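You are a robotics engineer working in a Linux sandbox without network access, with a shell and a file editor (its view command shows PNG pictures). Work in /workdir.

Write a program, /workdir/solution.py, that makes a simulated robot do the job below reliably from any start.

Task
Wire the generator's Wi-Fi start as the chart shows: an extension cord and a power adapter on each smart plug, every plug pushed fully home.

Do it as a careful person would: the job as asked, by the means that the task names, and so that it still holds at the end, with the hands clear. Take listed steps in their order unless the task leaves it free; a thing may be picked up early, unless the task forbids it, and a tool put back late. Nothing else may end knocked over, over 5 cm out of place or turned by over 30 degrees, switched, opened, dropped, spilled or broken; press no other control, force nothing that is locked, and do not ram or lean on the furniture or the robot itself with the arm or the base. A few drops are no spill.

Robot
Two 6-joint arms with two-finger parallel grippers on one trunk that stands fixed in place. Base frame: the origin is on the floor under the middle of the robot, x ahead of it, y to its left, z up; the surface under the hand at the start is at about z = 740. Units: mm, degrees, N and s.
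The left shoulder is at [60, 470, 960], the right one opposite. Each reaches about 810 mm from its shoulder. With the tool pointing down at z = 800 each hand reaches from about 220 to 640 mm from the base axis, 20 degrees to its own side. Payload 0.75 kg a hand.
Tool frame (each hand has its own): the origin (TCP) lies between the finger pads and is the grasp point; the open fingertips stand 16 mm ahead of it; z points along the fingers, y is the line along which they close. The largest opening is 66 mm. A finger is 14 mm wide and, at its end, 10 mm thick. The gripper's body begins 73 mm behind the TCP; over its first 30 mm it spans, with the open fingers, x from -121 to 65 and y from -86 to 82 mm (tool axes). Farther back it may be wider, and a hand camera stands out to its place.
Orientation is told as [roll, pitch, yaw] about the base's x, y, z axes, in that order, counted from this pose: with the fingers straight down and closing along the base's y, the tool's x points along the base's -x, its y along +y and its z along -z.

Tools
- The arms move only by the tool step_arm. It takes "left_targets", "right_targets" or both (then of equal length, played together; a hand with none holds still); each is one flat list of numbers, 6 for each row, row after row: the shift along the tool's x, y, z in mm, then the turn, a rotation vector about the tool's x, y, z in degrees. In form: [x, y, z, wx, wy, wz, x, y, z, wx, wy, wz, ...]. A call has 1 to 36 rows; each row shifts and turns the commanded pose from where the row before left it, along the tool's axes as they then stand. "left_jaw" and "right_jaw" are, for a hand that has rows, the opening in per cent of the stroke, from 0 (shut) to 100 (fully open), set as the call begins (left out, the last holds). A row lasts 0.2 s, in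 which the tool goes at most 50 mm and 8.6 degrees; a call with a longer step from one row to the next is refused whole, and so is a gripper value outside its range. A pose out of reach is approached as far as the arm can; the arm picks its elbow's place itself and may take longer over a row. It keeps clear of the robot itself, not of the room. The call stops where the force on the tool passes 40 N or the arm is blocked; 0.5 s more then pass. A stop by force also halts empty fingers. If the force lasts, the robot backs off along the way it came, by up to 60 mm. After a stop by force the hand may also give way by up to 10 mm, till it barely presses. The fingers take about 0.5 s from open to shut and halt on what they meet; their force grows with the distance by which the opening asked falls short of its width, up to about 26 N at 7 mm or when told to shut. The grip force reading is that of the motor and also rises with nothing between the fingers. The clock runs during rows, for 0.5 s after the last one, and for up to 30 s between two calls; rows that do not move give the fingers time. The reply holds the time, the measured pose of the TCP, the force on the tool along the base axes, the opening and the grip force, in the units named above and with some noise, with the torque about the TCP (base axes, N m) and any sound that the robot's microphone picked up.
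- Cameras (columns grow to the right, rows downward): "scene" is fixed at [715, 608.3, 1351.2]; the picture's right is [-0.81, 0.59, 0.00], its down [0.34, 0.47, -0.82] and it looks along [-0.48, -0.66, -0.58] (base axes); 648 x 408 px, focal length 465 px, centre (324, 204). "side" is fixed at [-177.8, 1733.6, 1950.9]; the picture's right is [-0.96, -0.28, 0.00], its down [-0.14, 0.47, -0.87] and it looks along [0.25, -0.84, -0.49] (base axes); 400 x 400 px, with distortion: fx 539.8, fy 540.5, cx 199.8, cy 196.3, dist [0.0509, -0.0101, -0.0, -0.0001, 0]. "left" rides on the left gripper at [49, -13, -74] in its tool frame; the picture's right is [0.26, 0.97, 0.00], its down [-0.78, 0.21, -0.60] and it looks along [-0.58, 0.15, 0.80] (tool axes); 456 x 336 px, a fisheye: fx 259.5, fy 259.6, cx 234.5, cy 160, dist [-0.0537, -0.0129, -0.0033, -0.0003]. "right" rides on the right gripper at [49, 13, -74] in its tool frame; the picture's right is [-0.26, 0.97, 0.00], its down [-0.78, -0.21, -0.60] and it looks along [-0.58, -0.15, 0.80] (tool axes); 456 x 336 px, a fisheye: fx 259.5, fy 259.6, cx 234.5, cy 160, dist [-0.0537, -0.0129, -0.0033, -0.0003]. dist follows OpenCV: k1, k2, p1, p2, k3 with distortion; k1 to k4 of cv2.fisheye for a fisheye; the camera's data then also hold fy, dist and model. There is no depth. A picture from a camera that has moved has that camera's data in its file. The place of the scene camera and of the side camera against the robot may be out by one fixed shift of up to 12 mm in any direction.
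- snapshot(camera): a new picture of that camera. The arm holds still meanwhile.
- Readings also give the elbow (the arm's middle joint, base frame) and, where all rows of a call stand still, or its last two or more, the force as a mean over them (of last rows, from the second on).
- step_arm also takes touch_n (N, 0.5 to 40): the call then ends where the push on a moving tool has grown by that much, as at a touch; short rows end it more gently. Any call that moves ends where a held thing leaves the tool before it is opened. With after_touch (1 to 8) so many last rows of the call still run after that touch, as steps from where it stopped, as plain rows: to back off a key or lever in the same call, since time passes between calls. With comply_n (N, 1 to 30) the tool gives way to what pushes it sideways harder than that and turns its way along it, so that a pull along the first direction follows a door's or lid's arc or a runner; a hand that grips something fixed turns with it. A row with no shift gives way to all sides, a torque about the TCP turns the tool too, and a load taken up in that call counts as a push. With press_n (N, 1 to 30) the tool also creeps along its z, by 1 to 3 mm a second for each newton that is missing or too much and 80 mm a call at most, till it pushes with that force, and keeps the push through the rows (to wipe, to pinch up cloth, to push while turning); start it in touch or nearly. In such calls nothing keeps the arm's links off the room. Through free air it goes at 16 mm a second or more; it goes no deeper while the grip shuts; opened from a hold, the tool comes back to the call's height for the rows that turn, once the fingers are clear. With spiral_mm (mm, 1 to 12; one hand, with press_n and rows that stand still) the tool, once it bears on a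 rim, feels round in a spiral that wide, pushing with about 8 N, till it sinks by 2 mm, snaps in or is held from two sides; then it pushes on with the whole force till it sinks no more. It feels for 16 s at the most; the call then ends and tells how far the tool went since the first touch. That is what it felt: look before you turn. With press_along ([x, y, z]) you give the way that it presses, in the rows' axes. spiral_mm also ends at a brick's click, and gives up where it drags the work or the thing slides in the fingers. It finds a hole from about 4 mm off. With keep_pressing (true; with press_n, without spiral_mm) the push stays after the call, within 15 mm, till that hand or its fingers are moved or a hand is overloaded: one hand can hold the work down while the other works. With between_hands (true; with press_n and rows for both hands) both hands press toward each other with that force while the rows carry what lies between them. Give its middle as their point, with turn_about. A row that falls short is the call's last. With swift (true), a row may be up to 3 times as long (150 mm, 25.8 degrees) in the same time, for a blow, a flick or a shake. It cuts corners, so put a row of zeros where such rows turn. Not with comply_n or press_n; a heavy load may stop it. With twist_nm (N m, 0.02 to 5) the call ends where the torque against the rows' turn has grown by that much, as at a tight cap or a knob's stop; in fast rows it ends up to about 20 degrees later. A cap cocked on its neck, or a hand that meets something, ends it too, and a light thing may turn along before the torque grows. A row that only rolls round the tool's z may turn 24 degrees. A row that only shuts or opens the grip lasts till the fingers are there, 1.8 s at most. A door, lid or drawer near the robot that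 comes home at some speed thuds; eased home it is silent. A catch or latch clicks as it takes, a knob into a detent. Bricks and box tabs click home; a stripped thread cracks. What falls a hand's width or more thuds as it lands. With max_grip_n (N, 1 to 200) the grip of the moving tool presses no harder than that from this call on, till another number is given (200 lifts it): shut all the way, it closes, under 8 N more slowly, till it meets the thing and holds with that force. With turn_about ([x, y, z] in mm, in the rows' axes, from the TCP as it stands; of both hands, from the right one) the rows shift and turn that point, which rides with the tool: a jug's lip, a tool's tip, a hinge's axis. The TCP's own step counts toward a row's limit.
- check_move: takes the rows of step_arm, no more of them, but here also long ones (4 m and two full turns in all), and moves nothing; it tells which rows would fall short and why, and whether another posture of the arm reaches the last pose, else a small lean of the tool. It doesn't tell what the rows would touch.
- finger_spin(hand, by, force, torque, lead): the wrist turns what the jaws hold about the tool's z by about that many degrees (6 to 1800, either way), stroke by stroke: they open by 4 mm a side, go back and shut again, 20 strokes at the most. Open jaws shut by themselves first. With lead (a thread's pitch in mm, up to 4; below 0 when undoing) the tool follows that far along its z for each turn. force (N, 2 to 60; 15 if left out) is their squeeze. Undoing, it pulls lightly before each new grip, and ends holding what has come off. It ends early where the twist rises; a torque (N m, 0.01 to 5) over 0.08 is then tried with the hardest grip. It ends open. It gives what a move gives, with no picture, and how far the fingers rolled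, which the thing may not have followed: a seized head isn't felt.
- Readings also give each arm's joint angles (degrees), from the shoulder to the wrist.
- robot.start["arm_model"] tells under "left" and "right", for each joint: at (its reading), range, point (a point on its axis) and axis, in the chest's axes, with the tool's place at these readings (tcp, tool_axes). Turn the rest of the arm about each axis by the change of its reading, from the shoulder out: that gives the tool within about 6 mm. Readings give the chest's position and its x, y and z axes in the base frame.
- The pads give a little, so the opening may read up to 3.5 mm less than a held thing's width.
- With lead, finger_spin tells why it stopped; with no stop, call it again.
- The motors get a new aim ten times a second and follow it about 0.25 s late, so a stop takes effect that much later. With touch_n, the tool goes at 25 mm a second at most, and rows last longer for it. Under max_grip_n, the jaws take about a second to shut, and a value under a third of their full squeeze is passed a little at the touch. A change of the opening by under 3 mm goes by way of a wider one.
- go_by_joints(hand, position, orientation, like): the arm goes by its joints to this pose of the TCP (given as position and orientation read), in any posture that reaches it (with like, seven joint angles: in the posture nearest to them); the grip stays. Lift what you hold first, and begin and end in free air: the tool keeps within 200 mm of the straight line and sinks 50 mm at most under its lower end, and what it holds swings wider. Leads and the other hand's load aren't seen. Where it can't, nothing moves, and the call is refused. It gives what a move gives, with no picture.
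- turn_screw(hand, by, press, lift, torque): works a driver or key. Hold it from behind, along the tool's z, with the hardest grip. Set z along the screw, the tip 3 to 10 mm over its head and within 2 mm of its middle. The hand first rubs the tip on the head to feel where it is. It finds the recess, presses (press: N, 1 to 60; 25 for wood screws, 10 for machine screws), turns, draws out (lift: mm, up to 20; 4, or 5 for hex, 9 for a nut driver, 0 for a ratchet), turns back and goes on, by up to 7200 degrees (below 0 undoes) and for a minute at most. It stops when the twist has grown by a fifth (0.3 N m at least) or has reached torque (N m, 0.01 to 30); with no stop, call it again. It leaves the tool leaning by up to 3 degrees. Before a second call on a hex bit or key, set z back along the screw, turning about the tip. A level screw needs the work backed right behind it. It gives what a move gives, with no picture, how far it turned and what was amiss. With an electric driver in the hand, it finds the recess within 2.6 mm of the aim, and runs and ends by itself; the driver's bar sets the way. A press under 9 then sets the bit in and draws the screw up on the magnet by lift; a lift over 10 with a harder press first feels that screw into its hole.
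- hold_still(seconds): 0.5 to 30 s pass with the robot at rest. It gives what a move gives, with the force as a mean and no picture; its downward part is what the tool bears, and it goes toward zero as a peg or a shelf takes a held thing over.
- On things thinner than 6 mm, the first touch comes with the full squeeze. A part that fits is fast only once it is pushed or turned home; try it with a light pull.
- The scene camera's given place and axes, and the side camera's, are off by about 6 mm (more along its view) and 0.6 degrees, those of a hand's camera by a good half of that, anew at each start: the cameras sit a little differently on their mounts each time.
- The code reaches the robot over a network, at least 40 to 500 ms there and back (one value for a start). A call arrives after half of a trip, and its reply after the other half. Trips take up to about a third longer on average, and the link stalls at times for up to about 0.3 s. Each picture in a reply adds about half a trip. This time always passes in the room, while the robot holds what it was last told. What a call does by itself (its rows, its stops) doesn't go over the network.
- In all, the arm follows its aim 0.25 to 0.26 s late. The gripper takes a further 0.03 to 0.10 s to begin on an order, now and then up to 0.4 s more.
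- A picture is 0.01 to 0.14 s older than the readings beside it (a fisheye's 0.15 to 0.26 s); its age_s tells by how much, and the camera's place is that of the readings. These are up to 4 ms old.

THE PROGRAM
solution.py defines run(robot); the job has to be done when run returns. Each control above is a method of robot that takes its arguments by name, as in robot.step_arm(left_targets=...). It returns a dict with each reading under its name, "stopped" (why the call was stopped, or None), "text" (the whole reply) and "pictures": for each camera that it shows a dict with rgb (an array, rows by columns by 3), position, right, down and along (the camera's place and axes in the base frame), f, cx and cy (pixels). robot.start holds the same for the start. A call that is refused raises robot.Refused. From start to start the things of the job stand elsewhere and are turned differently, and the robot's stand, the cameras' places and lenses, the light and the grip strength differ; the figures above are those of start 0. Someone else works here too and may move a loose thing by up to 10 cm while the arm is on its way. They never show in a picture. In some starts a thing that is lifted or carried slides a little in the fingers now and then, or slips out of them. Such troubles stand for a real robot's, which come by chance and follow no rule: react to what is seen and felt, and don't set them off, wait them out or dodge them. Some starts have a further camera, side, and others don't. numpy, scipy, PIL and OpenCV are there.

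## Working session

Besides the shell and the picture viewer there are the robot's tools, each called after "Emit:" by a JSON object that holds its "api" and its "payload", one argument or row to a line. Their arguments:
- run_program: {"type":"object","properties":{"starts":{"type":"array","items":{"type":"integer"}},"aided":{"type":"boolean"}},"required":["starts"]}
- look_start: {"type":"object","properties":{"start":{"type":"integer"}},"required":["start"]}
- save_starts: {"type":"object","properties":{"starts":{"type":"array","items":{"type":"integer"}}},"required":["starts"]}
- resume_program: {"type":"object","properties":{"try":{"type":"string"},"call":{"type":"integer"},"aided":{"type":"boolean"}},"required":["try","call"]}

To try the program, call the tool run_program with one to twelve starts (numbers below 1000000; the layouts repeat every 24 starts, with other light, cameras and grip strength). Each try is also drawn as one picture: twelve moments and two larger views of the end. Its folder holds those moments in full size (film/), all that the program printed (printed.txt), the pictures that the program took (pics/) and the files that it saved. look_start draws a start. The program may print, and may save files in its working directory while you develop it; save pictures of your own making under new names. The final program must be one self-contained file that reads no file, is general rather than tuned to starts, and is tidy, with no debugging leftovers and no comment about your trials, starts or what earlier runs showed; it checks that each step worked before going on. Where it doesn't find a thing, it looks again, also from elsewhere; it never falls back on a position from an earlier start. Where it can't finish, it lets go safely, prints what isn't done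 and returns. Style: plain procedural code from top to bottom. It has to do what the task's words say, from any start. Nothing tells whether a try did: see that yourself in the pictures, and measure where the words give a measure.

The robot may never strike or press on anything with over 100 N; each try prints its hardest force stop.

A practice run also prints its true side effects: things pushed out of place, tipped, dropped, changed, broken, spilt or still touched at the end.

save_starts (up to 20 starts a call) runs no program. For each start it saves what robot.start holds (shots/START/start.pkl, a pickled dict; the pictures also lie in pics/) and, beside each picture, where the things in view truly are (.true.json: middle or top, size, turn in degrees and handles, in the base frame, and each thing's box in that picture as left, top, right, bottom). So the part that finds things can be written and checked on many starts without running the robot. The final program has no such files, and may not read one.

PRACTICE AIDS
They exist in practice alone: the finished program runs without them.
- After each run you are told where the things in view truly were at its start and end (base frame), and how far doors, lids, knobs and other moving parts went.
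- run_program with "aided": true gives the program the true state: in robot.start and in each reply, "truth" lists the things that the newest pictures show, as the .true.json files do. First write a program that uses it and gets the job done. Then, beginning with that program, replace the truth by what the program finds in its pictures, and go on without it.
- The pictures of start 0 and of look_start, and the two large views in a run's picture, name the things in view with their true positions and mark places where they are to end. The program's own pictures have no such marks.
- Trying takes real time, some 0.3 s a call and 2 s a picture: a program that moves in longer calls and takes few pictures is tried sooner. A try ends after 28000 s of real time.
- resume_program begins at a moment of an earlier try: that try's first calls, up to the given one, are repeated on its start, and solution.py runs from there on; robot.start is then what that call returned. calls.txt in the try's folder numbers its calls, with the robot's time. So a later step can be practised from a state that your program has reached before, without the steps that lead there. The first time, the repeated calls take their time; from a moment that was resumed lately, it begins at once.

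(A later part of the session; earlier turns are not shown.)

```bash
cd /workdir && cat src/c_vision.py
```

```text
# ---------------------------------------------------------------- pictures

# Mixes of red, green and blue that are higher inside a material than around it.
MIXES = {'orange': (.6, 0, -.6), 'red': (.8, -.8, 0), 'green': (-.6, 1.2, -.6), 'moss': (-.3, .9, -1.1),
         'black': (-.15, -.15, -.5), 'white': (1.2, 0, -.6), 'bright': (.5, .5, 0), 'hole': (-.4, -.4, 0)}
BENCH_COLOUR = np.array([.8, 1., 1.21])


def develop(picture):
    """A picture with its colours scaled to those of the bench, and its lens."""
    rgb = np.asarray(picture['rgb'], np.float32)
    r, g, b = cv2.split(rgb + 6)
    bench = (b > 1.25 * r) & (g > 1.08 * r) & (b > 1.03 * g) & (g > 50)
    level = np.median(rgb[bench], axis=0) if bench.mean() > .02 else BENCH_COLOUR * 130
    gain = BENCH_COLOUR / level
    if level[2] > 235:
        gain[:] = gain[1]
    return {'rgb': rgb * gain.astype(np.float32), 'maps': {},
            'f': np.array([picture['f'], picture['fy']]), 'centre': np.array([picture['cx'], picture['cy']]),
            'dist': np.array(picture['dist'], float), 'blank': cv2.dilate(blank_corners(rgb), np.ones((9, 9)))}


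def blank_corners(rgb):
    """Where the picture ends: its rim and the corners outside the lens's circle."""
    rows, cols = np.indices(rgb.shape[:2])
    outside = np.hypot(rows - rgb.shape[0] / 2, cols - rgb.shape[1] / 2) > 246
    outside[[0, -1]] = outside[:, [0, -1]] = True
    return outside.astype(np.uint8)


def mix_map(view, mix, blur=.6):
    if (mix, blur) not in view['maps']:
        view['maps'][mix, blur] = cv2.GaussianBlur(view['rgb'] @ np.float32(MIXES[mix]), (0, 0), blur)
    return view['maps'][mix, blur]


def sample(image, pixels):
    flat = np.float32(pixels).reshape(-1, 2)
    count = len(flat)
    flat = np.resize(flat, (count // 256 + 1, 256, 2))
    values = cv2.remap(image, flat, None, cv2.INTER_LINEAR, borderMode=cv2.BORDER_REPLICATE)
    return values.reshape(-1, *image.shape[2:])[:count].reshape(*pixels.shape[:-1], *image.shape[2:])


def project(view, points):
    """Pixels of points given in the camera's axes."""
    across = np.hypot(points[..., 0], points[..., 1]) + 1e-9
    angle = np.minimum(np.arctan2(across, points[..., 2]), 1.45)
    bent = angle * np.polyval(np.r_[view['dist'][::-1], 1], angle ** 2)
    return points[..., :2] * (bent / across)[..., None] * view['f'] + view['centre']


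def rays(view, pixels):
    flat = (np.asarray(pixels, float) - view['centre']) / view['f']
    bent = np.hypot(flat[..., 0], flat[..., 1]) + 1e-9
    angle = bent
    for _ in range(8):
        angle = np.minimum(bent / np.polyval(np.r_[view['dist'][::-1], 1], angle ** 2), 1.45)
    return np.concatenate([flat * (np.sin(angle) / bent)[..., None], np.cos(angle)[..., None]], -1)


def in_picture(view, pixels):
    return sample(view['blank'], pixels) == 0


# ---------------------------------------------------------------- fitting shapes to pictures

def rim(points):
    """Indices of the corners on the outline of a convex solid, and the planes through the lens that bound it."""
    flat = points[:, :2] / np.maximum(points[:, 2:], .1 * np.hypot(points[:, :1], points[:, 1:2]) + 1e-3)
    corners = cv2.convexHull(np.float32(flat), returnPoints=False)[:, 0]
    lines = np.c_[flat[corners], np.ones(len(corners))]
    planes = np.cross(lines, np.roll(lines, -1, 0))
    return corners, planes / (np.linalg.norm(planes, axis=1, keepdims=True) + 1e-12)


def covers(shape, T):
    """What a shape at T in the camera's axes hides."""
    solids = [carry(T, solid) for solid, _ in shape['solids']]
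    return [rim(points)[1] for points in solids if points[:, 2].max() > 5]


def hidden(points, covering, margin):
    """Which points lie in the picture within the given outlines, widened by a margin in radians."""
    directions = points / np.linalg.norm(points, axis=-1, keepdims=True)
    result = np.zeros(points.shape[:-1], bool)
    for planes in covering:
        result |= (directions @ planes.T).min(-1) > -margin
    return result


def outline(view, shape, T, covering=(), spacing=3.):
    """Points on the visible edges of a shape at T: in its own axes, in pixels, with the outward normal."""
    solids = [(solid, mix, *rim(carry(T, solid))) for solid, mix in shape['solids']]
    eye = inverse(T)[:3, 3]
    loops = [(solid[corners], mix, [s[3] for s in solids if s[0] is not solid])
             for solid, mix, corners, _ in solids if mix]
    for mark, mix in shape['marks']:
        facing = np.cross(mark, np.roll(mark, -1, 0)).sum(0)
        sight = eye - mark.mean(0)
        if facing @ sight > .25 * length(facing) * length(sight):
            loops.append((mark[::-1], mix, [s[3] for s in solids[1:]]))
    found = []
    for number, (loop, mix, others) in enumerate(loops):
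        sides = np.roll(loop, -1, 0) - loop
        pixels = project(view, carry(T, loop))
        run = np.r_[0, np.cumsum(np.linalg.norm(np.roll(pixels, -1, 0) - pixels, axis=1) + 1e-6)]
        count = int(np.clip(run[-1] / spacing, 6, 300))
        place = np.interp((np.arange(count) + .5) * run[-1] / count, run, np.arange(len(run)))
        side = place.astype(int)
        points = loop[side] + sides[side] * (place - side)[:, None]
        seen = carry(T, points)
        pixels = project(view, seen)
        along = project(view, carry(T, points + sides[side] * 1e-3)) - pixels
        normals = along[:, ::-1] * [1, -1] / (np.linalg.norm(along, axis=1, keepdims=True) + 1e-12)
        own = ~hidden(seen, others, .004)
        shown = in_picture(view, pixels) & ~hidden(seen, covering, .012) & (seen[:, 2] > 10)
        found.append((points[own], pixels[own], normals[own], np.full(own.sum(), mix), shown[own],
                      np.full(own.sum(), number)))
    points, pixels, normals, mixes, shown, numbers = (np.concatenate(part) for part in zip(*found))
    return {'points': points[shown], 'pixels': pixels[shown], 'normals': normals[shown], 'mixes': mixes[shown],
            'loops': numbers[shown], 'share': shown.mean()}


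def find_edges(view, edge, reach):
    """For each outline point, how far outward the picture's edge lies, and how clear it is (0 to 1)."""
    shifts = np.arange(-2 * reach - 1.5, 2 * reach + 1.6, .5)
    lines = edge['pixels'][:, None] + edge['normals'][:, None] * shifts[:, None]
    profile = np.zeros(lines.shape[:2], np.float32)
    for mix in set(edge['mixes']):
        chosen = edge['mixes'] == mix
        profile[chosen] = sample(mix_map(view, mix), lines[chosen])
    drop = profile[:, :-3] - profile[:, 3:]
    shifts = (shifts[:-3] + shifts[3:]) / 2
    before, middle, after = drop[:, :-2], drop[:, 1:-1], drop[:, 2:]
    merit = np.where((middle >= before) & (middle > after), np.clip(middle, 0, .3), 0)
    best = np.argmax(merit * np.exp(-.5 * (shifts[1:-1] / reach) ** 2), axis=1)
    row = np.arange(len(best))
    a, b, c = before[row, best], middle[row, best], after[row, best]
    fine = np.clip(.25 * (c - a) / np.maximum(2 * b - a - c, 1e-6), -.25, .25)
    return shifts[1:-1][best] + fine, np.clip((merit[row, best] - .02) / .1, 0, 1)


def edge_equations(view, shape, T, covering, reach):
    """Normal equations for a step of the shape in its own axes, and how well its outline matches."""
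    edge = outline(view, shape, T, covering)
    if len(edge['points']) < 8:
        return np.zeros((6, 6)), np.zeros(6), 0., 0.
    miss, clear = find_edges(view, edge, reach)
    seen = carry(T, edge['points'])
    slope = np.stack([np.sum((project(view, seen + .01 * T[:3, i]) - edge['pixels']) * edge['normals'], 1)
                      for i in range(3)], 1) / .01
    J = np.c_[slope, np.radians(np.cross(edge['points'], slope))]
    weight = clear / (1 + (miss / (.6 * reach)) ** 2) ** 2 / (.7 + .35 * reach) ** 2
    match = np.mean(clear * np.exp(-.5 * miss ** 2))
    return (J.T * weight) @ J, (J.T * weight) @ miss, match, edge['share']


def fit(view, shape, T, spread, covering=(), prior=None, reaches=(5, 4, 3, 2, 1.5, 1, 1)):
    """Refines a shape's pose in the camera's axes. The prior pose holds within the spread (mm, degrees)."""
    prior = T if prior is None else prior
    stiffness = np.diag(1 / np.square(np.array(spread, float)))
    for reach in reaches:
        H, g, match, share = edge_equations(view, shape, T, covering, reach)
        T = T @ step(np.linalg.solve(H + stiffness, g + stiffness @ offset(inverse(T) @ prior)))
    return {'T': T, 'match': match, 'share': share, 'H': H}


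def search(view, shape, poses, radius, covering=(), keep=4):
    """The best matches among the given poses, each shifted across the picture by up to radius pixels."""
    stride = 2 if radius < 40 else 3
    grid = np.arange(-(radius // stride), radius // stride + 1, dtype=int) * stride
    shifts = np.stack(np.meshgrid(grid, grid), -1).reshape(-1, 2)
    shifts = shifts[np.hypot(*shifts.T) <= radius]
    pad = int(radius) + 2
    width = view['blank'].shape[1] + 2 * pad
    slopes, results = {}, []
    for T in poses:
        edge = outline(view, shape, T, covering, spacing=5.)
        if len(edge['points']) < 8:
            continue
        index = (np.round(edge['pixels']).astype(int) + pad) @ [1, width]
        total = 0
        for mix in set(edge['mixes']):
            if mix not in slopes:
                smooth = mix_map(view, mix, 1.5)
                slopes[mix] = [np.pad(np.gradient(smooth, axis=axis) * (view['blank'] == 0), pad).ravel()
                               for axis in (1, 0)]
            chosen = edge['mixes'] == mix
            where = index[chosen, None] + shifts @ [1, width]
            dx, dy = slopes[mix][0][where], slopes[mix][1][where]
            nx, ny = np.float32(edge['normals'][chosen].T[..., None])
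            drop = -(dx * nx + dy * ny) - .7 * np.abs(dx * ny - dy * nx)
            total = total + np.clip(drop / .05, 0, 1).sum(0)
        best = np.argmax(total)
        middle = carry(T, edge['points'].mean(0))
        moved = rays(view, project(view, middle) + shifts[best]) * length(middle)
        results.append((total[best] / (len(index) + 8), pose(moved - middle) @ T))
    return [T for _, T in sorted(results, key=lambda result: -result[0])[:keep]]


def adjoint(T):
    """Turns a small step taken before T into the same step taken after it."""
    R = T[:3, :3].T
    return np.block([[R, R @ np.radians(np.cross(T[:3, 3], np.eye(3)))], [np.zeros((3, 3)), R]])


def fit_pair(views, shapes, poses, priors, spreads):
    """Fits two shapes in one or two views. The poses are the second shape in the first one's axes, the first shape
    in the first view and, with two views, the second shape in the second view."""
    stiffness = np.diag(1 / np.square(np.ravel(spreads).astype(float)))
    for reach in (8, 6, 4, 3, 2, 1.5, 1, 1):
        H = stiffness.copy()
        g = stiffness @ np.concatenate([offset(inverse(T) @ prior) for T, prior in zip(poses, priors)])
        matches = []
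        for k, view in enumerate(views):
            across = inverse(poses[0]) if k else poses[0]
            own, other = np.zeros((2, 6, len(H)))
            own[:, 6 * k + 6:6 * k + 12] = np.eye(6)
            other[:, 6 * k + 6:6 * k + 12] = adjoint(across)
            other[:, :6] = -adjoint(across) if k else np.eye(6)
            sightings = [(shapes[k], poses[k + 1], own), (shapes[1 - k], poses[k + 1] @ across, other)]
            for (shape, T, J), beside in zip(sightings, sightings[::-1]):
                in_front = len(views) == 1 and shape is shapes[0]
                covering = view['covering'] + ([] if in_front else covers(*beside[:2]))
                h, pull, match, _ = edge_equations(view, shape, T, covering, reach)
                H += J.T @ h @ J
                g += J.T @ pull
                matches.append(match)
        poses = [T @ step(change) for T, change in zip(poses, np.linalg.solve(H, g).reshape(-1, 6))]
    return poses, matches
```

```bash
cd /workdir && cat src/d_detect.py src/e_arms.py
```

```text
# ---------------------------------------------------------------- finding shapes on the bench

BENCH = 740.
CELL = 3.
GRID = np.stack(np.meshgrid(np.arange(150, 801, CELL), np.arange(-600, 541, CELL), indexing='ij'), -1)


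def materials(view):
    """For each material, where the picture shows it."""
    if 'materials' not in view:
        r, g, b = cv2.split(np.log(cv2.GaussianBlur(view['rgb'], (0, 0), .6) + .05))
        warm, sunny, light = r - g, g - b, (r + g + b) / 3
        greenish = (sunny - warm > .22) & (warm < -.08) & (sunny > .02)
        plain = (abs(warm) < .16) & (abs(sunny) < .2) & (warm + sunny > -.24)
        view['materials'] = {
            'orange': (warm > .1) & (sunny > .25), 'red': (warm > .22) & (sunny < .25),
            'green': greenish & (g > -.1), 'moss': greenish & (g < .3), 'white': plain & (light > .15),
            'black': (light < -.75) & ~greenish | plain & (light < .25),
            'card': (abs(warm - .03) < .1) & (abs(sunny - .12) < .17) & (light > -.15),
            'bench': (warm + sunny < -.24) & (sunny < -.05) & (light > -.75)}
    return view['materials']


def plan_view(view, material, height):
    """A map of the plane at this height: 1 where it shows the material, -1 where not, 0 where it is out of sight."""
    if height not in view['maps']:
        seen = carry(inverse(view['camera']), np.dstack([GRID, np.full(GRID.shape[:2], BENCH + height)]))
        pixels = project(view, seen)
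        view['maps'][height] = pixels, (sample(view['masked'], pixels) == 0) & (seen[..., 2] > 30)
    pixels, shown = view['maps'][height]
    return np.int8(shown) * (2 * np.int8(sample(np.uint8(materials(view)[material]), pixels)) - 1)


def tally(view, shape, yaws):
    """How well the shape's spots agree with the picture, from -1 to 1, for each yaw and cell of the grid."""
    pad = int(max(length(point) for point, _, _ in shape['spots']) / CELL) + 2
    planes = {key: np.pad(plan_view(view, key[0], key[1] + shape['rest']), pad)
              for key in {(material, point[2]) for point, material, _ in shape['spots']}}
    scores = np.zeros((len(yaws), *GRID.shape[:2]), np.int8)
    for score, yaw in zip(scores, yaws):
        R = turn((0, 0, yaw))
        for point, material, sign in shape['spots']:
            i, j = np.round((R @ point)[:2] / CELL).astype(int) + pad
            score += sign * planes[material, point[2]][i:i + score.shape[0], j:j + score.shape[1]]
    return scores / np.float32(len(shape['spots']))


def candidates(view, shape, count):
    """Poses in which the shape may lie, by its colours."""
    yaws = np.arange(0, 360, 10)
    scores = tally(view, shape, yaws)
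    for _ in range(count):
        k, i, j = np.unravel_index(np.argmax(scores), scores.shape)
        if scores[k, i, j] < .4:
            return
        yield pose((*GRID[i, j], BENCH + shape['rest']), (0, 0, yaws[k]))
        scores[np.arange(k - 4, k + 5) % len(yaws), max(i - 7, 0):i + 8, max(j - 7, 0):j + 8] = 0


def colour_share(view, shape, T, sign=1):
    """The share of the shape's visible spots of this sign that agree with the picture."""
    chosen = [spot for spot in shape['spots'] if spot[2] == sign and spot[1] != 'bench']
    pixels = project(view, carry(T, np.reshape([point for point, _, _ in chosen], (-1, 3))))
    cols, rows = np.clip(np.round(pixels).astype(int), 0, np.subtract(view['masked'].shape[::-1], 1)).T
    agree = [materials(view)[material][row, col] == (sign > 0)
             for (_, material, _), row, col in zip(chosen, rows, cols) if not view['masked'][row, col]]
    return np.mean(agree) if agree else float(sign < 0)


def refine(view, shape, guess, radius, spread, turns=((0, 0, 0),), covering=()):
    """The best fit of a shape near a guess in the base frame, searched within a radius in pixels."""
    start = inverse(view['camera']) @ guess
    covering = view['covering'] + list(covering)
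    poses = [start @ pose(rotation=vector) for vector in turns]
    if radius:
        poses = search(view, shape, poses, radius, covering, keep=2)
    fits = [fit(view, shape, T, spread, covering) for T in poses]
    best = max(fits, key=lambda found: found['match'], default={'T': start, 'match': 0., 'share': 0.})
    return {**best, 'view': view}


def seen_pose(found):
    return found['view']['camera'] @ found['T']


def grounded(shape, found):
    """A sighting's pose, slid along the line of sight toward the bench by as much as its distance may be wrong."""
    T = seen_pose(found)
    sight = middle(shape, T) - found['view']['camera'][:3, 3]
    height = middle(shape, T)[2] - BENCH - shape['rest']
    return pose(sight * np.clip(height / max(-sight[2], 1), -.04, .025)) @ T


def middle(shape, T):
    return carry(T, shape['solids'][0][0].mean(0) * (1, 1, 0))


def prong_match(found):
    """From -1 to 1: whether a pair of prongs shows in front of a cord's end."""
    covering = found['view']['covering'] + covers(SHAPES['green socket'], found['T'])
    match, share = edge_equations(found['view'], {'solids': BLADES, 'marks': []}, found['T'], covering, 1.)[2:]
    return np.clip((match - .3) * 4, -1, 1) * share


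def detect(view, shape, round_shape, expected):
    """Fits of the shape where it is expected or its colours suggest it. A round shape may lie on its side or askew."""
    turns = [(roll, 0, yaw) for yaw in (-8, 0, 8) for roll in ((0, 90) if round_shape else (0,))]
    spread = (12, 12, 12, 10, 6, 12) if round_shape else (12, 12, 12, 3, 3, 12)
    about_face = pose(middle(shape, np.eye(4)) * (2, 2, 0), (0, 0, 180))
    results = []
    for guess in [*expected, *candidates(view, shape, 5)]:
        found = refine(view, shape, guess, 8, spread, turns)
        if found['match'] > .45 and not round_shape:
            found = max(found, refine(view, shape, seen_pose(found) @ about_face, 0, spread), key=lambda f: f['match'])
        if found['match'] > .5 and found['share'] > .55 and colour_share(view, shape, found['T']) > .55:
            sight = seen_pose(found)[:3, 3] - view['camera'][:3, 3]
            steep = min(1, -sight[2] / length(sight) + .2)
            apart = min(1, colour_share(view, shape, found['T'], -1) + .25)
            results.append({**found, 'quality': found['match'] * found['share'] ** .5 * steep * apart})
    return results


# ---------------------------------------------------------------- the arms
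# Joint angles and tool poses are the true ones: the readings plus the bias that the cameras reveal.

SIDE = {'left': 1., 'right': -1.}
OTHER = {'left': 'right', 'right': 'left'}
LINKS = [(2, (0, 0, 0)), (1, (60, 0, 300)), (1, (0, 0, 0)), (0, (300, 0, 0)), (1, (0, 0, 0)), (0, (200, 0, 0))]
WRIST_TO_TOOL = np.array([[0., 0, 1], [0, 1, 0], [-1, 0, 0]])
LOWEST = np.array([-170, -100, -85, -170, 12, -170.])
HIGHEST = np.array([170, 68, 85, 170, 120, 170.])
STIFFNESS = np.array([150, 300, 300, 60, 130, 12.5])  # N m a radian
FRICTION = np.array([.16, 1., .35, .1, .17, .1])  # degrees by which a joint trails its aim
SAG = np.array([.05, -.7, .2, 0, -.1, 0])
USUAL_LEAD = np.array([SAG - FRICTION, SAG + FRICTION])  # of the aim over the joint, turning either way
LEAD_SPREAD = np.array([.8, 1.3, 1.3, 2.5, 1.3, 2])
STROKE = 66.2
ROBOT = {}
ARMS = {}
HEARD = set()


class Trouble(Exception):
    """A step went wrong and has to be tried again."""


def frames(hand, joints):
    """The frame of each joint and, last, of the tool."""
    result = [pose((60, 470 * SIDE[hand], 960))]
    for (axis, link), angle in zip(LINKS, joints):
        R = turn(np.eye(3)[axis] * angle)
        result.append(result[-1] @ pose(R @ link, R))
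    return result[:-1] + [result[-1] @ pose(rotation=WRIST_TO_TOOL)]


def forward(hand, joints):
    return frames(hand, joints)[-1]


def solve(hand, T):
    """Joint angles for a tool pose. One out of reach gets a stretched elbow, beyond its range."""
    wrist = T[:3, 3] - 200 * T[:3, 2] - (60, 470 * SIDE[hand], 960)
    upper, bend, span = np.hypot(60, 300), np.arctan2(60, 300), length(wrist)
    shoulder = np.arccos(min((upper ** 2 + span ** 2 - 300 ** 2) / (2 * upper * span), 1))
    elbow = np.arccos(max((upper ** 2 + 300 ** 2 - span ** 2) / (2 * upper * 300), -1))
    rise = np.arctan2(wrist[2], length(wrist[:2]))
    q = np.degrees([np.arctan2(wrist[1], wrist[0]), np.pi / 2 - rise - shoulder - bend, np.pi / 2 - elbow + bend])
    R = (turn((0, 0, q[0])) @ turn((0, q[1] + q[2], 0))).T @ T[:3, :3] @ WRIST_TO_TOOL.T
    return np.r_[q, np.degrees([np.arctan2(R[1, 0], -R[2, 0]), np.arccos(np.clip(R[0, 0], -1, 1)),
                                np.arctan2(R[0, 1], R[0, 2])])]


def slack(joints):
    """Degrees left to the nearest limit. A nearly stretched elbow counts as one."""
    return min((joints - LOWEST).min(), (HIGHEST - joints).min(), (joints[2] + 72) / 2.5)


def jacobian(hand, joints, point):
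    """Shift (mm a radian) and turn of a point that rides with the tool, for each joint, in base axes."""
    chain = frames(hand, joints)
    axes = np.array([T[:3, axis] for T, (axis, _) in zip(chain, LINKS)])
    return np.c_[np.cross(axes, point - np.array([T[:3, 3] for T in chain[:-1]])), axes].T


def leaning(position, direction, tilt):
    """A tool pose with the fingers leaning toward a direction. A positive tilt puts the camera on top."""
    return pose(position, turn((0, 0, direction + 180)) @ turn((0, tilt, 0)) @ np.diag([-1., 1, -1]))


def raised(T, height):
    return pose((0, 0, height)) @ T


def read_joints(hand):
    reply = ROBOT['reply']
    R = Rotation.from_euler('xyz', reply[hand + '_orientation'], degrees=True).as_matrix()
    return solve(hand, pose(reply[hand + '_position'], R @ np.diag([-1., 1, -1])))


def joints_now(hand):
    return read_joints(hand) + ARMS[hand]['bias']


def tool_now(hand):
    return forward(hand, joints_now(hand))


def opening_now(hand):
    return ROBOT['reply'][hand + '_opening']


def aim_for(hand, joints, way=0):
    """The aim that leaves the joints at these angles when each comes from the given way (-1 to 1)."""
    low, high = ARMS[hand]['lead']
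    return joints - ARMS[hand]['bias'] + (low + high) / 2 + (high - low) / 2 * way


def divide(hand, waypoints, pace):
    """Joint angles along the waypoints in steps of at most pace mm, and a turn to match."""
    path = []
    for a, b in zip(waypoints, waypoints[1:]):
        poses = [forward(hand, a + (b - a) * t) for t in np.linspace(0, 1, 9)]
        steps = np.array([offset(inverse(p) @ q) for p, q in zip(poses, poses[1:])]) * 8
        count = int(max(np.linalg.norm(steps[:, :3], axis=1).max() / pace, abs(b - a).max() / 12,
                        np.linalg.norm(steps[:, 3:], axis=1).max() / min(7, pace / 2))) + 1
        path += [a + (b - a) * (k + 1) / count for k in range(count)]
    return path


def listen(reply):
    """A plug snaps as it goes home, and pops as it is pulled out."""
    HEARD.update(sound for sound in ('snap', 'pop') if sound in str(reply.get('heard')))
    return reply


def drive(aims, pace=35, rest=2, **options):
    """Takes one or both arms through lists of aims."""
    paths = {hand: divide(hand, [ARMS[hand]['aim']] + list(aims[hand]), pace) for hand in aims}
    count = max(map(len, paths.values())) + rest
    for first in range(0, count, 36):
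        parts = {hand: (path + path[-1:] * count)[first:min(first + 36, count)] for hand, path in paths.items()}
        for hand, part in parts.items():
            poses = [forward(hand, q) for q in [ARMS[hand]['aim']] + part]
            options[hand + '_targets'] = [float(v) for a, b in zip(poses, poses[1:]) for v in offset(inverse(a) @ b)]
        try:
            reply = ROBOT['reply'] = listen(ROBOT['robot'].step_arm(**options))
        except ROBOT['robot'].Refused as refusal:
            raise Trouble(f'a move was refused ({refusal})')
        failure = reply['stopped'] or 'out of reach' in reply['text'] and 'the arm fell short'
        for hand, part in parts.items():
            ARMS[hand]['aim'] = read_joints(hand) if failure else part[-1]
        if failure:
            raise Trouble(failure)


def jaw(hand, opening):
    return {hand + '_jaw': float(np.clip(100 * opening / STROKE, 0, 100))}


def grip(hand, opening):
    drive({hand: [ARMS[hand]['aim']]}, rest=4, **jaw(hand, opening))


def learn_lead(hand, way, gain):
    """Notes how far the joints that have just turned the given way trail their aims."""
    arm = ARMS[hand]
    miss = np.clip(arm['aim'] - aim_for(hand, joints_now(hand), way), -1, 1)
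    arm['lead'] = np.clip(arm['lead'] + gain * miss * np.where([way < 0, way > 0], 1, .5),
                          USUAL_LEAD - LEAD_SPREAD, USUAL_LEAD + LEAD_SPREAD)


def follow(hand, waypoints, pace=35, **options):
    """Goes through lists of joint angles in free air."""
    changes = np.diff([joints_now(hand)] + list(waypoints), axis=0)
    drive({hand: [aim_for(hand, q, np.clip(change / .05, -1, 1)) for q, change in zip(waypoints, changes)]},
          pace, **options)


def line(hand, start, end):
    """Joint angles along a straight line between two tool poses."""
    change = offset(inverse(start) @ end)
    count = int(length(change[:3]) / 20 + length(change[3:]) / 10) + 1
    return [solve(hand, start @ step(change * (k + 1) / count)) for k in range(count)]


def go_straight(hand, T, pace=15, **options):
    follow(hand, line(hand, tool_now(hand), T), pace, **options)


def run_up(hand, T, direction, attempt):
    """Comes to a pose with every joint turning the way it will go on along a direction, so friction is repeatable."""
    q = solve(hand, T)
    rate = solve(hand, pose(direction) @ T) - q
    way = np.where(rate < 0, -1., 1.)
    back = way * np.maximum(5 * abs(rate), (.3, .3, .3, .8, .5, .8))
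    drive({hand: [aim_for(hand, q - back, -way)] * 2 + [aim_for(hand, q - back * t, way) for t in (1, .7, .4, .15, 0)]},
          pace=12)
    learn_lead(hand, way, max(.9 / (1 + .6 * attempt), .3))


def onward(hand, T):
    """The aims that continue a run-up to a pose."""
    return [ARMS[hand]['aim'] + q - joints_now(hand) for q in line(hand, tool_now(hand), T)]


def give(hand, point, force):
    """How far the joints' aims must lead to push with a force (N) at a point."""
    return np.degrees(jacobian(hand, joints_now(hand), point)[:3].T @ force / 1000 / STIFFNESS)


def relax(hands):
    """Lets the arms stay where they are without pushing."""
    drive({hand: [aim_for(hand, joints_now(hand))] for hand in hands}, pace=4)
```

```bash
cd /workdir && cat src/f_room.py src/g_look.py
```

```text
# ---------------------------------------------------------------- what is where, and keeping clear of it

PLACES = {}  # each thing's pose
SEATS = {}  # for what is plugged in: its host, and its pose in the host's axes
RELEASES = {}  # for a plug in a box: the tool's pose and its grasp as it let go
SNAGS = []  # where a fingertip came down on something unseen
PLATFORM = (-200, -600, BENCH), (185, 600, 840)
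TETHER = 500  # how far an adapter's lead reaches without strain


def kind_of(name):
    return name if name in SHAPES else name.split()[-1]


def family(name):
    """'cord', 'smart plug', 'adapter', 'barrel' or the name of a fixture."""
    kind = kind_of(name)
    return 'smart plug' if 'smart' in kind else 'cord' if ' ' in kind else kind


def members(name):
    """A thing and what is plugged into it, each with its pose in the thing's axes."""
    return [(name, np.eye(4))] + [(other, T) for other, (host, T) in SEATS.items() if host == name]


def note_place(name, T):
    for other, inside in members(name):
        PLACES[other] = T @ inside


def tethered(name, T):
    """Whether a thing can lie at T without straining the lead of an adapter."""
    return all(length(carry(T @ inside, (-47, 0, 0)) - PLACES[other.replace('adapter', 'barrel')][:3, 3]) < TETHER
               for other, inside in members(name) if family(other) == 'adapter')


def shape_of(name):
    """A thing's shape with what is plugged into it."""
    shape = SHAPES[kind_of(name)]
    if len(members(name)) == 1:
        return shape
    solids = [(carry(T, solid), mix) for other, T in members(name)
              for solid, mix in SHAPES[kind_of(other)]['solids'] if len(solid) > 4 or other == name]
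    hosts = members(name) if family(name) == 'smart plug' else members(name)[:1]
    return {**shape, 'solids': solids,
            'spots': [(tuple(carry(T, point).round(1)), material, sign) for other, T in hosts
                      for point, material, sign in SHAPES[kind_of(other)]['spots'] if sign > 0 and material != 'bench']}


def brick(low, high, count=(2, 2, 2)):
    return np.stack(np.meshgrid(*map(np.linspace, low, high, count)), -1).reshape(-1, 3)


@cache
def bounds(kind):
    """The corners of a simple solid around a kind of thing."""
    solids = [solid for solid, mix in SHAPES[kind]['solids'] if mix]
    return brick(np.vstack(solids).min(0), np.vstack(solids).max(0)) if solids else SHAPES[kind]['solids'][0][0]


def walls(points):
    """Twelve planes that bound a solid with up to eight corners."""
    return np.resize(ConvexHull(points).equations, (12, 4))


HAND_BLOCKS = [(np.eye(4), (-26, -86, -104), (26, 86, -73), (4, 14, 3)),
               (np.eye(4), (-33, -33, -235), (33, 33, -104), (3, 3, 7)),
               (pose((-88, 0, -114), (0, 27, 0)), (-24, -25, -23), (24, 25, 23), (6, 6, 5)),
               (pose((54, 0, -79)), (-24, -25, -12), (14, 25, 12), (4, 5, 3))]


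def finger_points(opening):
    return np.array([(x * (7 + (16 - z) / 3), side * (opening / 2 + y * (10 - min(z, 0) * .42)), z)
                     for z in range(16, -62, -6) for x in np.linspace(-1, 1, 7) for y in (0, .5, 1) for side in (-1, 1)
                     if y == 1 or abs(x) == 1])


@cache
def hand_points(opening):
    """Points all over the hand, in the tool's axes."""
    return np.vstack([finger_points(opening)] + [carry(T, brick(*block)) for T, *block in HAND_BLOCKS])


def load_points(name):
    """Points all over a thing and what is plugged into it, in its own axes."""
    return np.vstack([carry(T, brick(bounds(kind_of(other))[0], bounds(kind_of(other))[-1], (5, 4, 3)))
                      for other, T in members(name)])


def laden_points(hand):
    """Points all over a hand and what it holds, in the tool's axes."""
    arm = ARMS[hand]
    points = hand_points(round(opening_now(hand)))
    return np.vstack([points, carry(arm['grasp'], load_points(arm['holds']))]) if arm['holds'] else points


def obstacles(without=(), hands=(), shrink=0):
    """The things that lie about, except the named ones, and the given hands, as bounding planes.
    Loose things may be shrunk, and cords left out, to let the fingers nudge them aside."""
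    skipped = [other for name in [*without, *(arm['holds'] for arm in ARMS.values())] if name
               for other, _ in members(name)]
    room = [walls(carry(T, bounds(kind_of(name)))) + (0, 0, 0, shrink * (' ' in name and name not in SEATS))
            for name, T in PLACES.items() if name not in skipped]
    room.append(walls(brick(*PLATFORM)))
    if not shrink:
        room += [walls(brick(point - 4, point + 4)) for point in SNAGS]
        room += [walls(carry(T, brick((-170, -3, -8), (-50, 3, -2)))) for name, T in PLACES.items()
                 if family(name) == 'cord' and name not in skipped and T[2, 3] < BENCH + 25]
    for hand in hands:
        fingers_and_load = laden_points(hand)[laden_points(hand)[:, 2] > -65]
        blocks = [carry(T, brick(low, high)) for T, low, high, _ in HAND_BLOCKS]
        room += [walls(carry(tool_now(hand), points))
                 for points in blocks + [brick(fingers_and_load.min(0), fingers_and_load.max(0))]]
    return np.reshape(room, (-1, 12, 4))


def clearance(points, room):
    """The least distance from the points to the obstacles; below zero inside one."""
    if not len(room):
        return np.inf
    return float((room.reshape(-1, 4) @ np.c_[points, np.ones(len(points))].T).reshape(len(room), 12, -1).max(1).min())


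def ease(hand, poses, points, room, floor=3):
    """How freely a hand takes all these poses: 1 with room to spare, below 0 not at all."""
    result = min(1, *[slack(solve(hand, T)) / 12 for T in poses])
    for T in poses:
        if result > 0:
            placed = carry(T, points)
            result = min(result, (clearance(placed, room) - 2) / 10, (placed[:, 2].min() - BENCH - floor) * 10)
    return result


def travel(hand, goal, pace=35, **options):
    """Goes to a tool pose up, over and down, as low as keeps clear of everything."""
    room, points, start = obstacles(hands=[OTHER[hand]]), laden_points(hand), tool_now(hand)
    routes = []
    for rise in (0, 30, 60, 100, 150):
        top = min(start[2, 3], goal[2, 3]) + rise
        first, last = (raised(T, max(0, top - T[2, 3])) for T in (start, goal))
        over = [solve(hand, first), solve(hand, last)]
        path = divide(hand, over, 20)
        gaps = [min(clearance(placed, room), placed[:, 2].min() - BENCH)
                for placed in (carry(forward(hand, q), points) for q in path)]
        if rise == 0 or min(map(slack, over)) > -8:
            routes.append((min(min(gaps), 22) - rise / 25,
                           line(hand, start, first)[:int(top - start[2, 3] > 1) * 99] + over[1:]
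                           + line(hand, last, goal)[:int(top - goal[2, 3] > 1) * 99]))
    follow(hand, max(routes, key=lambda route: route[0])[1], pace, **options)


# ---------------------------------------------------------------- looking

ALIKE = [('green smart plug',), ('red smart plug',), ('green socket', 'green plug'), ('orange socket', 'orange plug'),
         ('START adapter', 'STOP adapter'), ('START barrel', 'STOP barrel')]
FIXTURES = {'outlet': 'left', 'relay': 'right'}
MOUNTS = {'left': pose((48.55, -12.87, -73.9), (-31.147, -23.986, 72.427)),
          'right': pose((48.55, 12.87, -73.9), (-25.684, -33.359, 100.793))}
BIAS_SPREAD = np.array([.7, .7, .7, 2, 2, 2])


def find_mount(hand, picture):
    """Where the camera truly sits on the hand, from the fingertips in its picture."""
    view, shape, given = develop(picture), fingers(STROKE), inverse(MOUNTS[hand])
    fits = [fit(view, shape, T, (4, 4, 4, .3, .3, .3), prior=given)
            for T in [given] + search(view, shape, [given], 25)]
    return inverse(max(fits, key=lambda found: found['match'])['T'])


def place_camera(view):
    arm = ARMS[view['hand']]
    view['tool'] = forward(view['hand'], view['joints'] + arm['bias'])
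    view['camera'] = view['tool'] @ arm['mount']
    view['maps'] = {}


def look(hand, picture=None):
    """A view from a hand's camera, with what the two hands hide in it."""
    view = develop(picture or listen(ROBOT['robot'].snapshot(camera=hand))['pictures'][hand])
    view.update(hand=hand, joints=read_joints(hand))
    place_camera(view)
    other = inverse(view['camera']) @ tool_now(OTHER[hand])
    body = {'solids': [(carry(T, brick(low, high)), None) for T, low, high, _ in HAND_BLOCKS]}
    view['covering'] = (covers(fingers(opening_now(hand)), inverse(ARMS[hand]['mount']))
                        + covers(fingers(opening_now(OTHER[hand])), other) + covers(body, other))
    pixels = np.dstack(np.indices(view['blank'].shape)[::-1])
    view['masked'] = view['blank'] | hidden(rays(view, pixels), view['covering'], .015)
    return view


def look_at(hand, point, direction, distance):
    """Takes a view of a point from as steeply above as the arm can, leaning about the given way."""
    room, points = obstacles(hands=[OTHER[hand]]), hand_points(STROKE)
    for swing, tilt in sorted(product((0, 25, -25, 50, -50, 90, -90), (25, 10, -5, -20)),
                              key=lambda choice: abs(choice[0]) / 40 - choice[1] / 15):
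        T = leaning((0, 0, 0), direction + swing, tilt)
        T = pose(point - carry(T @ MOUNTS[hand], np.multiply((0, -.17, .985), distance))) @ T
        if ease(hand, [T, raised(T, -25)], points, room) > .7:
            travel(hand, T, **jaw(hand, STROKE))
            return look(hand)
    return None


def park(hand):
    T = leaning((330, 330 * SIDE[hand], 930), -90 * SIDE[hand], 35)
    if length(offset(inverse(T) @ tool_now(hand))) > 25:
        travel(hand, T, **jaw(hand, STROKE))


def sightings(views, name):
    """Everything that the views show of this thing's kind."""
    shape = shape_of(name)
    if family(name) == 'cord':
        shape = SHAPES[name.replace('plug', 'socket')]
    expected = [PLACES[other] for names in ALIKE if name in names for other in names if other in PLACES]
    return [found for view in views for found in detect(view, shape, family(name) == 'cord', expected)]


def plausible(name, found, within):
    """Whether a sighting lies at about the right height, and not on the chart."""
    shape = SHAPES[kind_of(name)]
    centre = middle(shape, seen_pose(found))
    height = seen_pose(found)[2, 3] - BENCH - shape['rest']
    if name in FIXTURES:
        return abs(height) < within and centre[1] * SIDE[FIXTURES[name]] > 80
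    on_chart = centre[0] > 650
    if 'chart' in PLACES:
        x, y, _ = carry(inverse(PLACES['chart']), centre)
        on_chart = x > 5 and abs(y) < 225
    return -within < height < within + 30 and not on_chart


def assign(names, seen, least):
    """Gives the best distinct sightings to the loose ones among things that look alike; returns those it placed."""
    shape = SHAPES[kind_of(names[0])]
    held = [arm['holds'] for arm in ARMS.values()]
    loose = [name for name in names if name not in SEATS and name not in held]
    taken = [middle(shape, PLACES[name]) for name in names if name not in loose]
    chosen = []
    for found in sorted(seen, key=lambda found: -found['quality']):
        centre = middle(shape, seen_pose(found))
        if (found['quality'] > least and plausible(names[0], found, 10) and len(chosen) < len(loose)
                and all(length(centre - other) > 20 for other in taken)):
            taken.append(centre)
            chosen.append(found)

    def cost(name, found):
        way = min(length(seen_pose(found)[:3, 3] - PLACES[name][:3, 3]), 150) if name in PLACES else 0
        return way + (100 * prong_match(found) * (1 if 'socket' in name else -1) if family(name) == 'cord' else 0)

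    order = min(permutations(loose, len(chosen)), key=lambda order: sum(map(cost, order, chosen)))
    for name, found in zip(order, chosen):
        note_place(name, grounded(shape, found))
    return order


def calibrate_arms(marks):
    """Finds the joints' biases under which all sightings of each flat thing agree and lie level on the bench."""
    names = sorted({name for name, _ in marks})
    starts = {name: seen_pose(found) for name, found in sorted(marks, key=lambda mark: mark[1]['quality'])}
    views = {id(found['view']): found['view'] for _, found in marks}
    noise = np.diag([1, 1, 2, .5, .5, .5])
    weights = [np.linalg.cholesky(np.linalg.inv(np.linalg.inv(found['H'] + 1e-4 * np.eye(6)) + noise)).T
               for _, found in marks]

    def misses(values):
        biases = dict(zip(SIDE, values[:12].reshape(2, 6)))
        cameras = {key: forward(view['hand'], view['joints'] + biases[view['hand']]) @ ARMS[view['hand']]['mount']
                   for key, view in views.items()}
        lying = {name: pose((x, y, BENCH + SHAPES[kind_of(name)]['rest']), (0, 0, yaw))
                 for name, (x, y, yaw) in zip(names, values[12:].reshape(-1, 3))}
        return np.concatenate([values[:12] / np.tile(BIAS_SPREAD, 2)] + [
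            weight @ offset(inverse(cameras[id(found['view'])] @ found['T']) @ lying[name])
            for weight, (name, found) in zip(weights, marks)])

    values = np.concatenate([ARMS[hand]['bias'] for hand in SIDE]
                            + [(*starts[name][:2, 3], heading(starts[name])) for name in names])
    for loss in ('soft_l1', 'cauchy'):
        values = least_squares(misses, values, loss=loss, max_nfev=15).x
    for hand, bias in zip(SIDE, values[:12].reshape(2, 6)):
        ARMS[hand]['bias'] = bias


def find_chart(views):
    yaws = np.arange(-40, 41, 2)
    scores = sum(tally(view, SHAPES['chart'], yaws) for view in views)
    k, i, j = np.unravel_index(np.argmax(scores), scores.shape)
    PLACES['chart'] = pose((*GRID[i, j], BENCH), (0, 0, yaws[k]))


def interpret(views, seen):
    """Calibrates the arms on what the survey saw and places everything; tells whether all was found."""
    PLACES.clear()
    marks = [(name, found) for name in ('outlet', 'relay', 'green smart plug', 'red smart plug')
             for view in views for found in sorted(seen[name], key=lambda found: -found['quality'])
             if found['view'] is view and found['quality'] > .5 and plausible(name, found, 25)]
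    for _ in range(2):
        calibrate_arms(list({(name, id(found['view'])): (name, found) for name, found in marks[::-1]}.values()))
        for view in views:
            place_camera(view)
        PLACES.clear()
        find_chart(views)
        marks = []
        for names in ALIKE + [(name,) for name in FIXTURES]:
            marks += [(name, found) for name in assign(names, seen[names[0]], .55) if family(name) != 'cord'
                      for found in sorted(seen[names[0]], key=lambda found: -found['quality'])
                      if found['quality'] > .5 and length(offset(inverse(PLACES[name]) @ seen_pose(found))) < 20]
    return len(PLACES) == 13


def pair_leads():
    """Each adapter lies side by side with its own barrel plug; the nearer pair is taken for START."""
    adapters = sorted((PLACES['START adapter'], PLACES['STOP adapter']), key=lambda T: T[0, 3])
    barrels = min(permutations((PLACES['START barrel'], PLACES['STOP barrel'])), key=lambda order: sum(
        np.sqrt(length(offset(inverse(a) @ b) - (0, -64, -9, 0, 0, 0))) for a, b in zip(adapters, order)))
    for label, adapter_pose, barrel_pose in zip(('START', 'STOP'), adapters, barrels):
        PLACES[label + ' adapter'], PLACES[label + ' barrel'] = adapter_pose, barrel_pose


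def survey(views):
    """Looks over the bench with both hands, again from other sides while anything is missing."""
    spots_to_see = {'left': [(380, 140, -90), (550, 200, 180), (480, 0, -100), (400, 60, 190)],
                    'right': [(360, -220, 90), (550, -290, 180), (520, -160, 100), (480, -20, 100)]}
    seen = {name: sightings(views, name) for name in [names[0] for names in ALIKE] + list(FIXTURES)}
    for swing, distance in ((0, 270), (-35, 220), (30, 300)):
        for hand in SIDE:
            for x, y, direction in spots_to_see[hand]:
                view = look_at(hand, np.array((x, y, BENCH + 20)), direction + swing * SIDE[hand], distance)
                if view:
                    views.append(view)
                    for name in seen:
                        seen[name] += sightings([view], name)
                    view['maps'].clear()
            park(hand)
        if interpret(views, seen):
            pair_leads()
            return True
    return False


def glance(hand, name, point, swing=0, distance=200):
    """Looks at a point and notes all that lies there; tells whether the named thing was among it."""
    view = look_at(hand, point, (swing - 90) * SIDE[hand], distance)
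    return name in [other for names in ALIKE if view and any(other not in SEATS for other in names)
                    for other in assign(names, sightings([view], names[0]), .58 if name in names else .66)]


def find(hand, name):
    """Looks for a thing where it was last seen, then round about."""
    last = middle(SHAPES[kind_of(name)], PLACES[name])
    near = [((0, 0), 0, 200), ((0, 0), -50, 270), ((-60, 70), 0, 250), ((-60, -70), 0, 250), ((70, 0), -90, 250)]
    trips = [(hand, last + (*shift, 0), swing, distance) for shift, swing, distance in near]
    trips += [(looker, np.array((x, y * SIDE[looker], BENCH)), 0, 280) for looker in (hand, OTHER[hand])
              if not ARMS[looker]['holds'] for x in (320, 500) for y in (0, 170, 340)]
    for looker, point, swing, distance in trips:
        if looker != hand:
            park(hand)
        seen = glance(looker, name, point, swing, distance)
        if looker != hand:
            park(looker)
        if seen:
            return
    raise Trouble(f'the {name} is nowhere to be seen')


def begin(robot):
    ROBOT.update(robot=robot, reply=robot.start)
    for record in (PLACES, SEATS, RELEASES, HEARD):
        record.clear()
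    for hand in SIDE:
        ARMS[hand] = {'aim': read_joints(hand), 'bias': np.zeros(6), 'holds': None, 'grasp': None, 'lead': USUAL_LEAD,
                      'mount': find_mount(hand, robot.start['pictures'][hand])}
    return [look(hand, robot.start['pictures'][hand]) for hand in SIDE]
```

```bash
cd /workdir && cat src/h_handle.py
```

```text
# ---------------------------------------------------------------- picking up and putting down

# The fingers lean toward the thing's x axis turned by facing and swing; the pads meet it at point, where it is
# width across; the fingertips stay above the bench by clear.
Grasp = namedtuple('Grasp', 'point width facing swing tilt clear cost')
PADS = {'cord': ((-14, 0), 26.6, 2.), 'barrel': ((-12, 0), 12.6, 1.5),
        'smart plug': ((-18.5, 5.1), 61.7, 3.), 'adapter': ((-18, 0), 55.4, 3.)}


def working_grasps(name, facing=0):
    """The grasps that leave a thing's mating face free and in the camera's sight."""
    point, width, clear = PADS[family(name)]
    swings = {'barrel': (0, 5, -5, 10, -10), 'cord': (0, 4, -4)}.get(family(name), (0,))
    return [Grasp(point, width, facing, swing, tilt, clear, abs(swing) * width / 300 + cost)
            for tilt, cost in {35: 0, 32: .15, 39: .15, 43: .4, 29.5: .45}.items() for swing in swings]


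def carrying_grasps(name):
    """The grasps that serve just to move a thing: also by its tail or cord, or across its faces beside the prongs."""
    point, width, clear = PADS[family(name)]
    holds = [(point, width, 0, clear, 0)] + {
        'cord': [((-40, 0), 17, 0, 3, .3), ((-75, 0), 8, 0, 1.5, .8), ((-105, 0), 8, 0, 1.5, 1)], 'barrel': [],
        'smart plug': [((-18.5, 22), 37.1, 90, 9, .1), ((-18.5, -19), 37.1, 90, 9, .2)],
        'adapter': [((-18, y), 35.9, 90, 9, .2) for y in (-20, 20)]}[family(name)]
    return [Grasp(point, width, facing + flip, swing, tilt, clear, cost + abs(tilt) / 150 + abs(swing) / 40)
            for point, width, facing, clear, cost in holds for flip in (0, 180)
            for swing in ((0, 12, -12) if width < 40 else (0,)) for tilt in (0, 12, -12, 24, -24, 35, -35, -43, -50)]


def grasp_opening(grasp):
    spare = 20 if grasp.facing % 180 else max(10.5, -.3 * grasp.point[0])
    return min(round(grasp.width + spare + abs(grasp.swing) / 4), STROKE)


def grasp_pose(name, T, grasp):
    """The tool's pose for a grasp on a thing that lies at T."""
    up = T[:3, 2] * np.sign(T[2, 2]) if family(name) in ('smart plug', 'adapter') else np.array((0, 0, 1.))
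    side = np.cross(up, T[:3, 0]) / length(np.cross(up, T[:3, 0]))
    frame = pose(carry(T, (*grasp.point, 0)), np.c_[T[:3, 0], side, np.cross(T[:3, 0], side)])
    tilt = np.radians(grasp.tilt)
    reach = (SHAPES[kind_of(name)]['rest'] - grasp.clear - 7 * abs(np.sin(tilt))) / np.cos(tilt)
    return frame @ leaning((0, 0, 0), grasp.facing + grasp.swing, grasp.tilt) @ pose((0, 0, reach - 16))


def downward(T):
    """The way to come down to a grasp so that the camera keeps the thing in sight."""
    way = T[:3, :3] @ (-.574, 0, .819) - (0, 0, 1)
    return way / length(way)


def hovering(T, height):
    return pose(height * downward(T) / downward(T)[2]) @ T


def grasp_ease(hand, name, T, grasp, room):
    goal = grasp_pose(name, T, grasp)
    return ease(hand, [goal, hovering(goal, 40)], hand_points(grasp_opening(grasp)), room, floor=-6)


def best_grasps(hands, name, grasps, room, least):
    """The hands and grasps that can take a thing where it lies with the least ease given, the best first."""
    rated = [(grasp_ease(hand, name, PLACES[name], grasp, room), hand, grasp) for hand in hands for grasp in grasps]
    return [choice[1:] for choice in sorted(rated, key=lambda choice: choice[2].cost - choice[0]) if choice[0] > least]


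def places_near(name, T, turns):
    """Flat poses for a thing round about a pose, each with how far off it is, the nearest first."""
    shifts = np.arange(-200, 201, 20)
    shape = SHAPES[kind_of(name)]
    centre = middle(shape, np.eye(4)) * (1, 1, 0)
    x, y, _ = carry(T, centre)
    for way, dx, dy, yaw in sorted((np.hypot(dx, dy) + abs(yaw), dx, dy, yaw)
                                   for dx, dy, yaw in product(shifts, shifts, turns)):
        place = pose((x + dx, y + dy, BENCH + shape['rest']), (0, 0, heading(T) + yaw)) @ pose(-centre)
        if 265 < x + dx < 580 and -420 < y + dy < 330 and tethered(name, place):
            yield way, place


def free_place(hand, name, grasp, then=None):
    """The nearest place where a hand can lay a thing clear of others, and where another grasp can then take it."""
    room, body = obstacles([name]), load_points(name)
    start = solve(hand, grasp_pose(name, PLACES[name], grasp))
    corded = any(family(other) == 'cord' for other, _ in members(name))
    turns = (0, 15, -15, 30, -30) + (() if corded else (60, -60, 90, -90, 135, -135, 180))
    best, least = None, np.inf
    for way, T in places_near(name, PLACES[name], turns):
        if way > least:
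            break
        gap = clearance(carry(T, body), room)
        cost = way + 4 * max(30 - gap, 0)
        if (gap > 8 and cost < least and (not then or grasp_ease(then[0], name, T, then[1], room) > .6)
                and grasp_ease(hand, name, T, grasp, room) > .15
                and abs(solve(hand, grasp_pose(name, T, grasp)) - start).max() < 200):
            best, least = T, cost
    return best


def sight(hand, name, radius, least):
    """Looks at a thing from close by and notes where it lies."""
    view, shape = look(hand), shape_of(name)
    round_shape = family(name) in ('cord', 'barrel')
    turns = [(roll, 0, yaw) for yaw in ((-8, 0, 8) if radius > 10 else (0,))
             for roll in ((0, 90) if family(name) == 'cord' and radius > 10 else (0,))]
    found = refine(view, shape, PLACES[name], radius, (6, 6, 3, 8 if round_shape else 2, 3, 6), turns)
    if found['match'] < least or colour_share(view, shape, found['T']) < .5:
        raise Trouble(f'the {name} is not where it was')
    note_place(name, grounded(shape, found))


def take(hand, name, grasp, working):
    """Comes down on a thing, guided by the camera, shuts the fingers and lifts it."""
    def goal():
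        return grasp_pose(name, PLACES[name], grasp)

    over = 2 * SHAPES[kind_of(name)]['rest'] - grasp.clear + 4
    room_to_err = np.clip((grasp_opening(grasp) - grasp.width) / 6, .8, 2)
    travel(hand, hovering(goal(), over + 30), **jaw(hand, grasp_opening(grasp)))
    sight(hand, name, 30, .55 if working else .4)
    for attempt in range(8):
        run_up(hand, hovering(goal(), over), downward(goal()), attempt)
        sight(hand, name, 6, .55 if working else .4)
        miss = offset(inverse(hovering(goal(), over)) @ tool_now(hand))
        if abs(miss[1]) < room_to_err and length(miss[:3]) < 3 and length(miss[3:]) < 3:
            break
    else:
        raise Trouble(f'the hand does not settle over the {name}')
    drive({hand: onward(hand, goal())}, pace=8)
    tips = carry(tool_now(hand), [(0, side * (opening_now(hand) / 2 + 2), 16) for side in (1, -1)])
    if length(tool_now(hand)[:3, 3] - goal()[:3, 3]) < 13:
        grip(hand, 0)
    if length(tool_now(hand)[:3, 3] - goal()[:3, 3]) > 6.5 or opening_now(hand) > grasp.width + (2 if working else 10):
        SNAGS.extend(tips)
        raise Trouble(f'something is in the way at the {name}')
    flat = pose((0, 0, 0), (0 if PLACES[name][2, 2] > 0 or family(name) != 'smart plug' else 180, 0, 0))
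    inside = inverse(grasp_pose(name, flat, grasp._replace(swing=0))) @ flat
    if family(name) == 'cord' and working and 18 < opening_now(hand) < 23:
        inside = inside @ pose(rotation=(90, 0, 0))
    elif opening_now(hand) < grasp.width - (4 if working else grasp.width / 2):
        raise Trouble(f'the fingers did not shut squarely on the {name}')
    ARMS[hand].update(holds=name, grasp=inside, hold=grasp._replace(swing=0))
    go_straight(hand, hovering(tool_now(hand), 30))


def held_pose(hand):
    return tool_now(hand) @ ARMS[hand]['grasp']


def check_grasp(hand, least):
    """Measures how the thing sits in the fingers, and that it still sits well."""
    arm = ARMS[hand]
    found = refine(look(hand), shape_of(arm['holds']), held_pose(hand), 16, (4, 4, 4, 2, 2, 2))
    if found['match'] < least:
        raise Trouble(f'the {arm["holds"]} is not seen in the fingers')
    arm['grasp'] = arm['mount'] @ found['T']
    pads = carry(inverse(arm['grasp']), (0, 0, 8))
    lean = np.degrees(np.arcsin(abs(arm['grasp'][2, 0])))
    if abs(pads[0] - arm['hold'].point[0]) > 7 or length(pads[1:] - (arm['hold'].point[1], 0)) > 9 or not 25 < lean < 52:
        raise Trouble(f'the {arm["holds"]} has shifted in the fingers')


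def let_go(hand):
    """Opens the fingers and draws the hand back."""
    arm = ARMS[hand]
    if arm['holds'] and arm['holds'] not in SEATS:
        note_place(arm['holds'], held_pose(hand))
    arm['holds'] = None
    grip(hand, opening_now(hand) + 12)
    T = tool_now(hand)
    go_straight(hand, raised(T @ pose((0, 0, -25)), 25))


def put_down(hand, T):
    arm = ARMS[hand]
    goal = grasp_pose(arm['holds'], T, arm['hold'])
    travel(hand, hovering(goal, 25), pace=25)
    go_straight(hand, goal, pace=8)
    let_go(hand)


def lay_down(hand):
    """Puts what the hand holds on the nearest free place; a smart plug where it can be taken for its next joint."""
    name, grasp = ARMS[hand]['holds'], ARMS[hand]['hold']
    note_place(name, held_pose(hand))
    joined = [family(other) for other, _ in members(name)]
    then = None
    if joined[0] == 'smart plug' and len(joined) < 3:
        then = ('right', working_grasps(name)[0]) if 'adapter' in joined else ('left', working_grasps(name, 180)[0])
    place = free_place(hand, name, grasp, then)
    if place is None:
        place = free_place(hand, name, grasp)
    if place is None:
        raise Trouble(f'there is no room for the {name}')
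    put_down(hand, place)


def fetch(hand, name, grasps, slack_mm):
    """Moves a thing, with either hand, to where the given hand can take it well; tells whether it could."""
    hands = [mover for mover in SIDE if not ARMS[mover]['holds']]
    room = obstacles([name], shrink=slack_mm)
    for mover, grasp in best_grasps(hands, name, carrying_grasps(name), room, 0)[:12:2]:
        place = free_place(mover, name, grasp, (hand, grasps[0]))
        if place is not None:
            if mover != hand:
                park(hand)
                find(mover, name)
            take(mover, name, grasp, False)
            put_down(mover, place)
            if mover != hand:
                park(mover)
            return True
    return False


def within_reach(hand, name, facing=0):
    """Finds a thing and, if need be, moves it until a working grasp is possible; returns that grasp."""
    grasps = working_grasps(name, facing)
    for _ in range(4):
        find(hand, name)
        for slack_mm, least in ((0, .15), (8, 0)):
            choices = best_grasps([hand], name, grasps, obstacles([name], shrink=slack_mm), least)
            if choices:
                return choices[0][1]
            if fetch(hand, name, grasps, slack_mm):
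                break
        else:
            break
    raise Trouble(f'the {name} is out of reach')


def pick(hand, name, facing=0):
    take(hand, name, within_reach(hand, name, facing), True)
    check_grasp(hand, .5)
```

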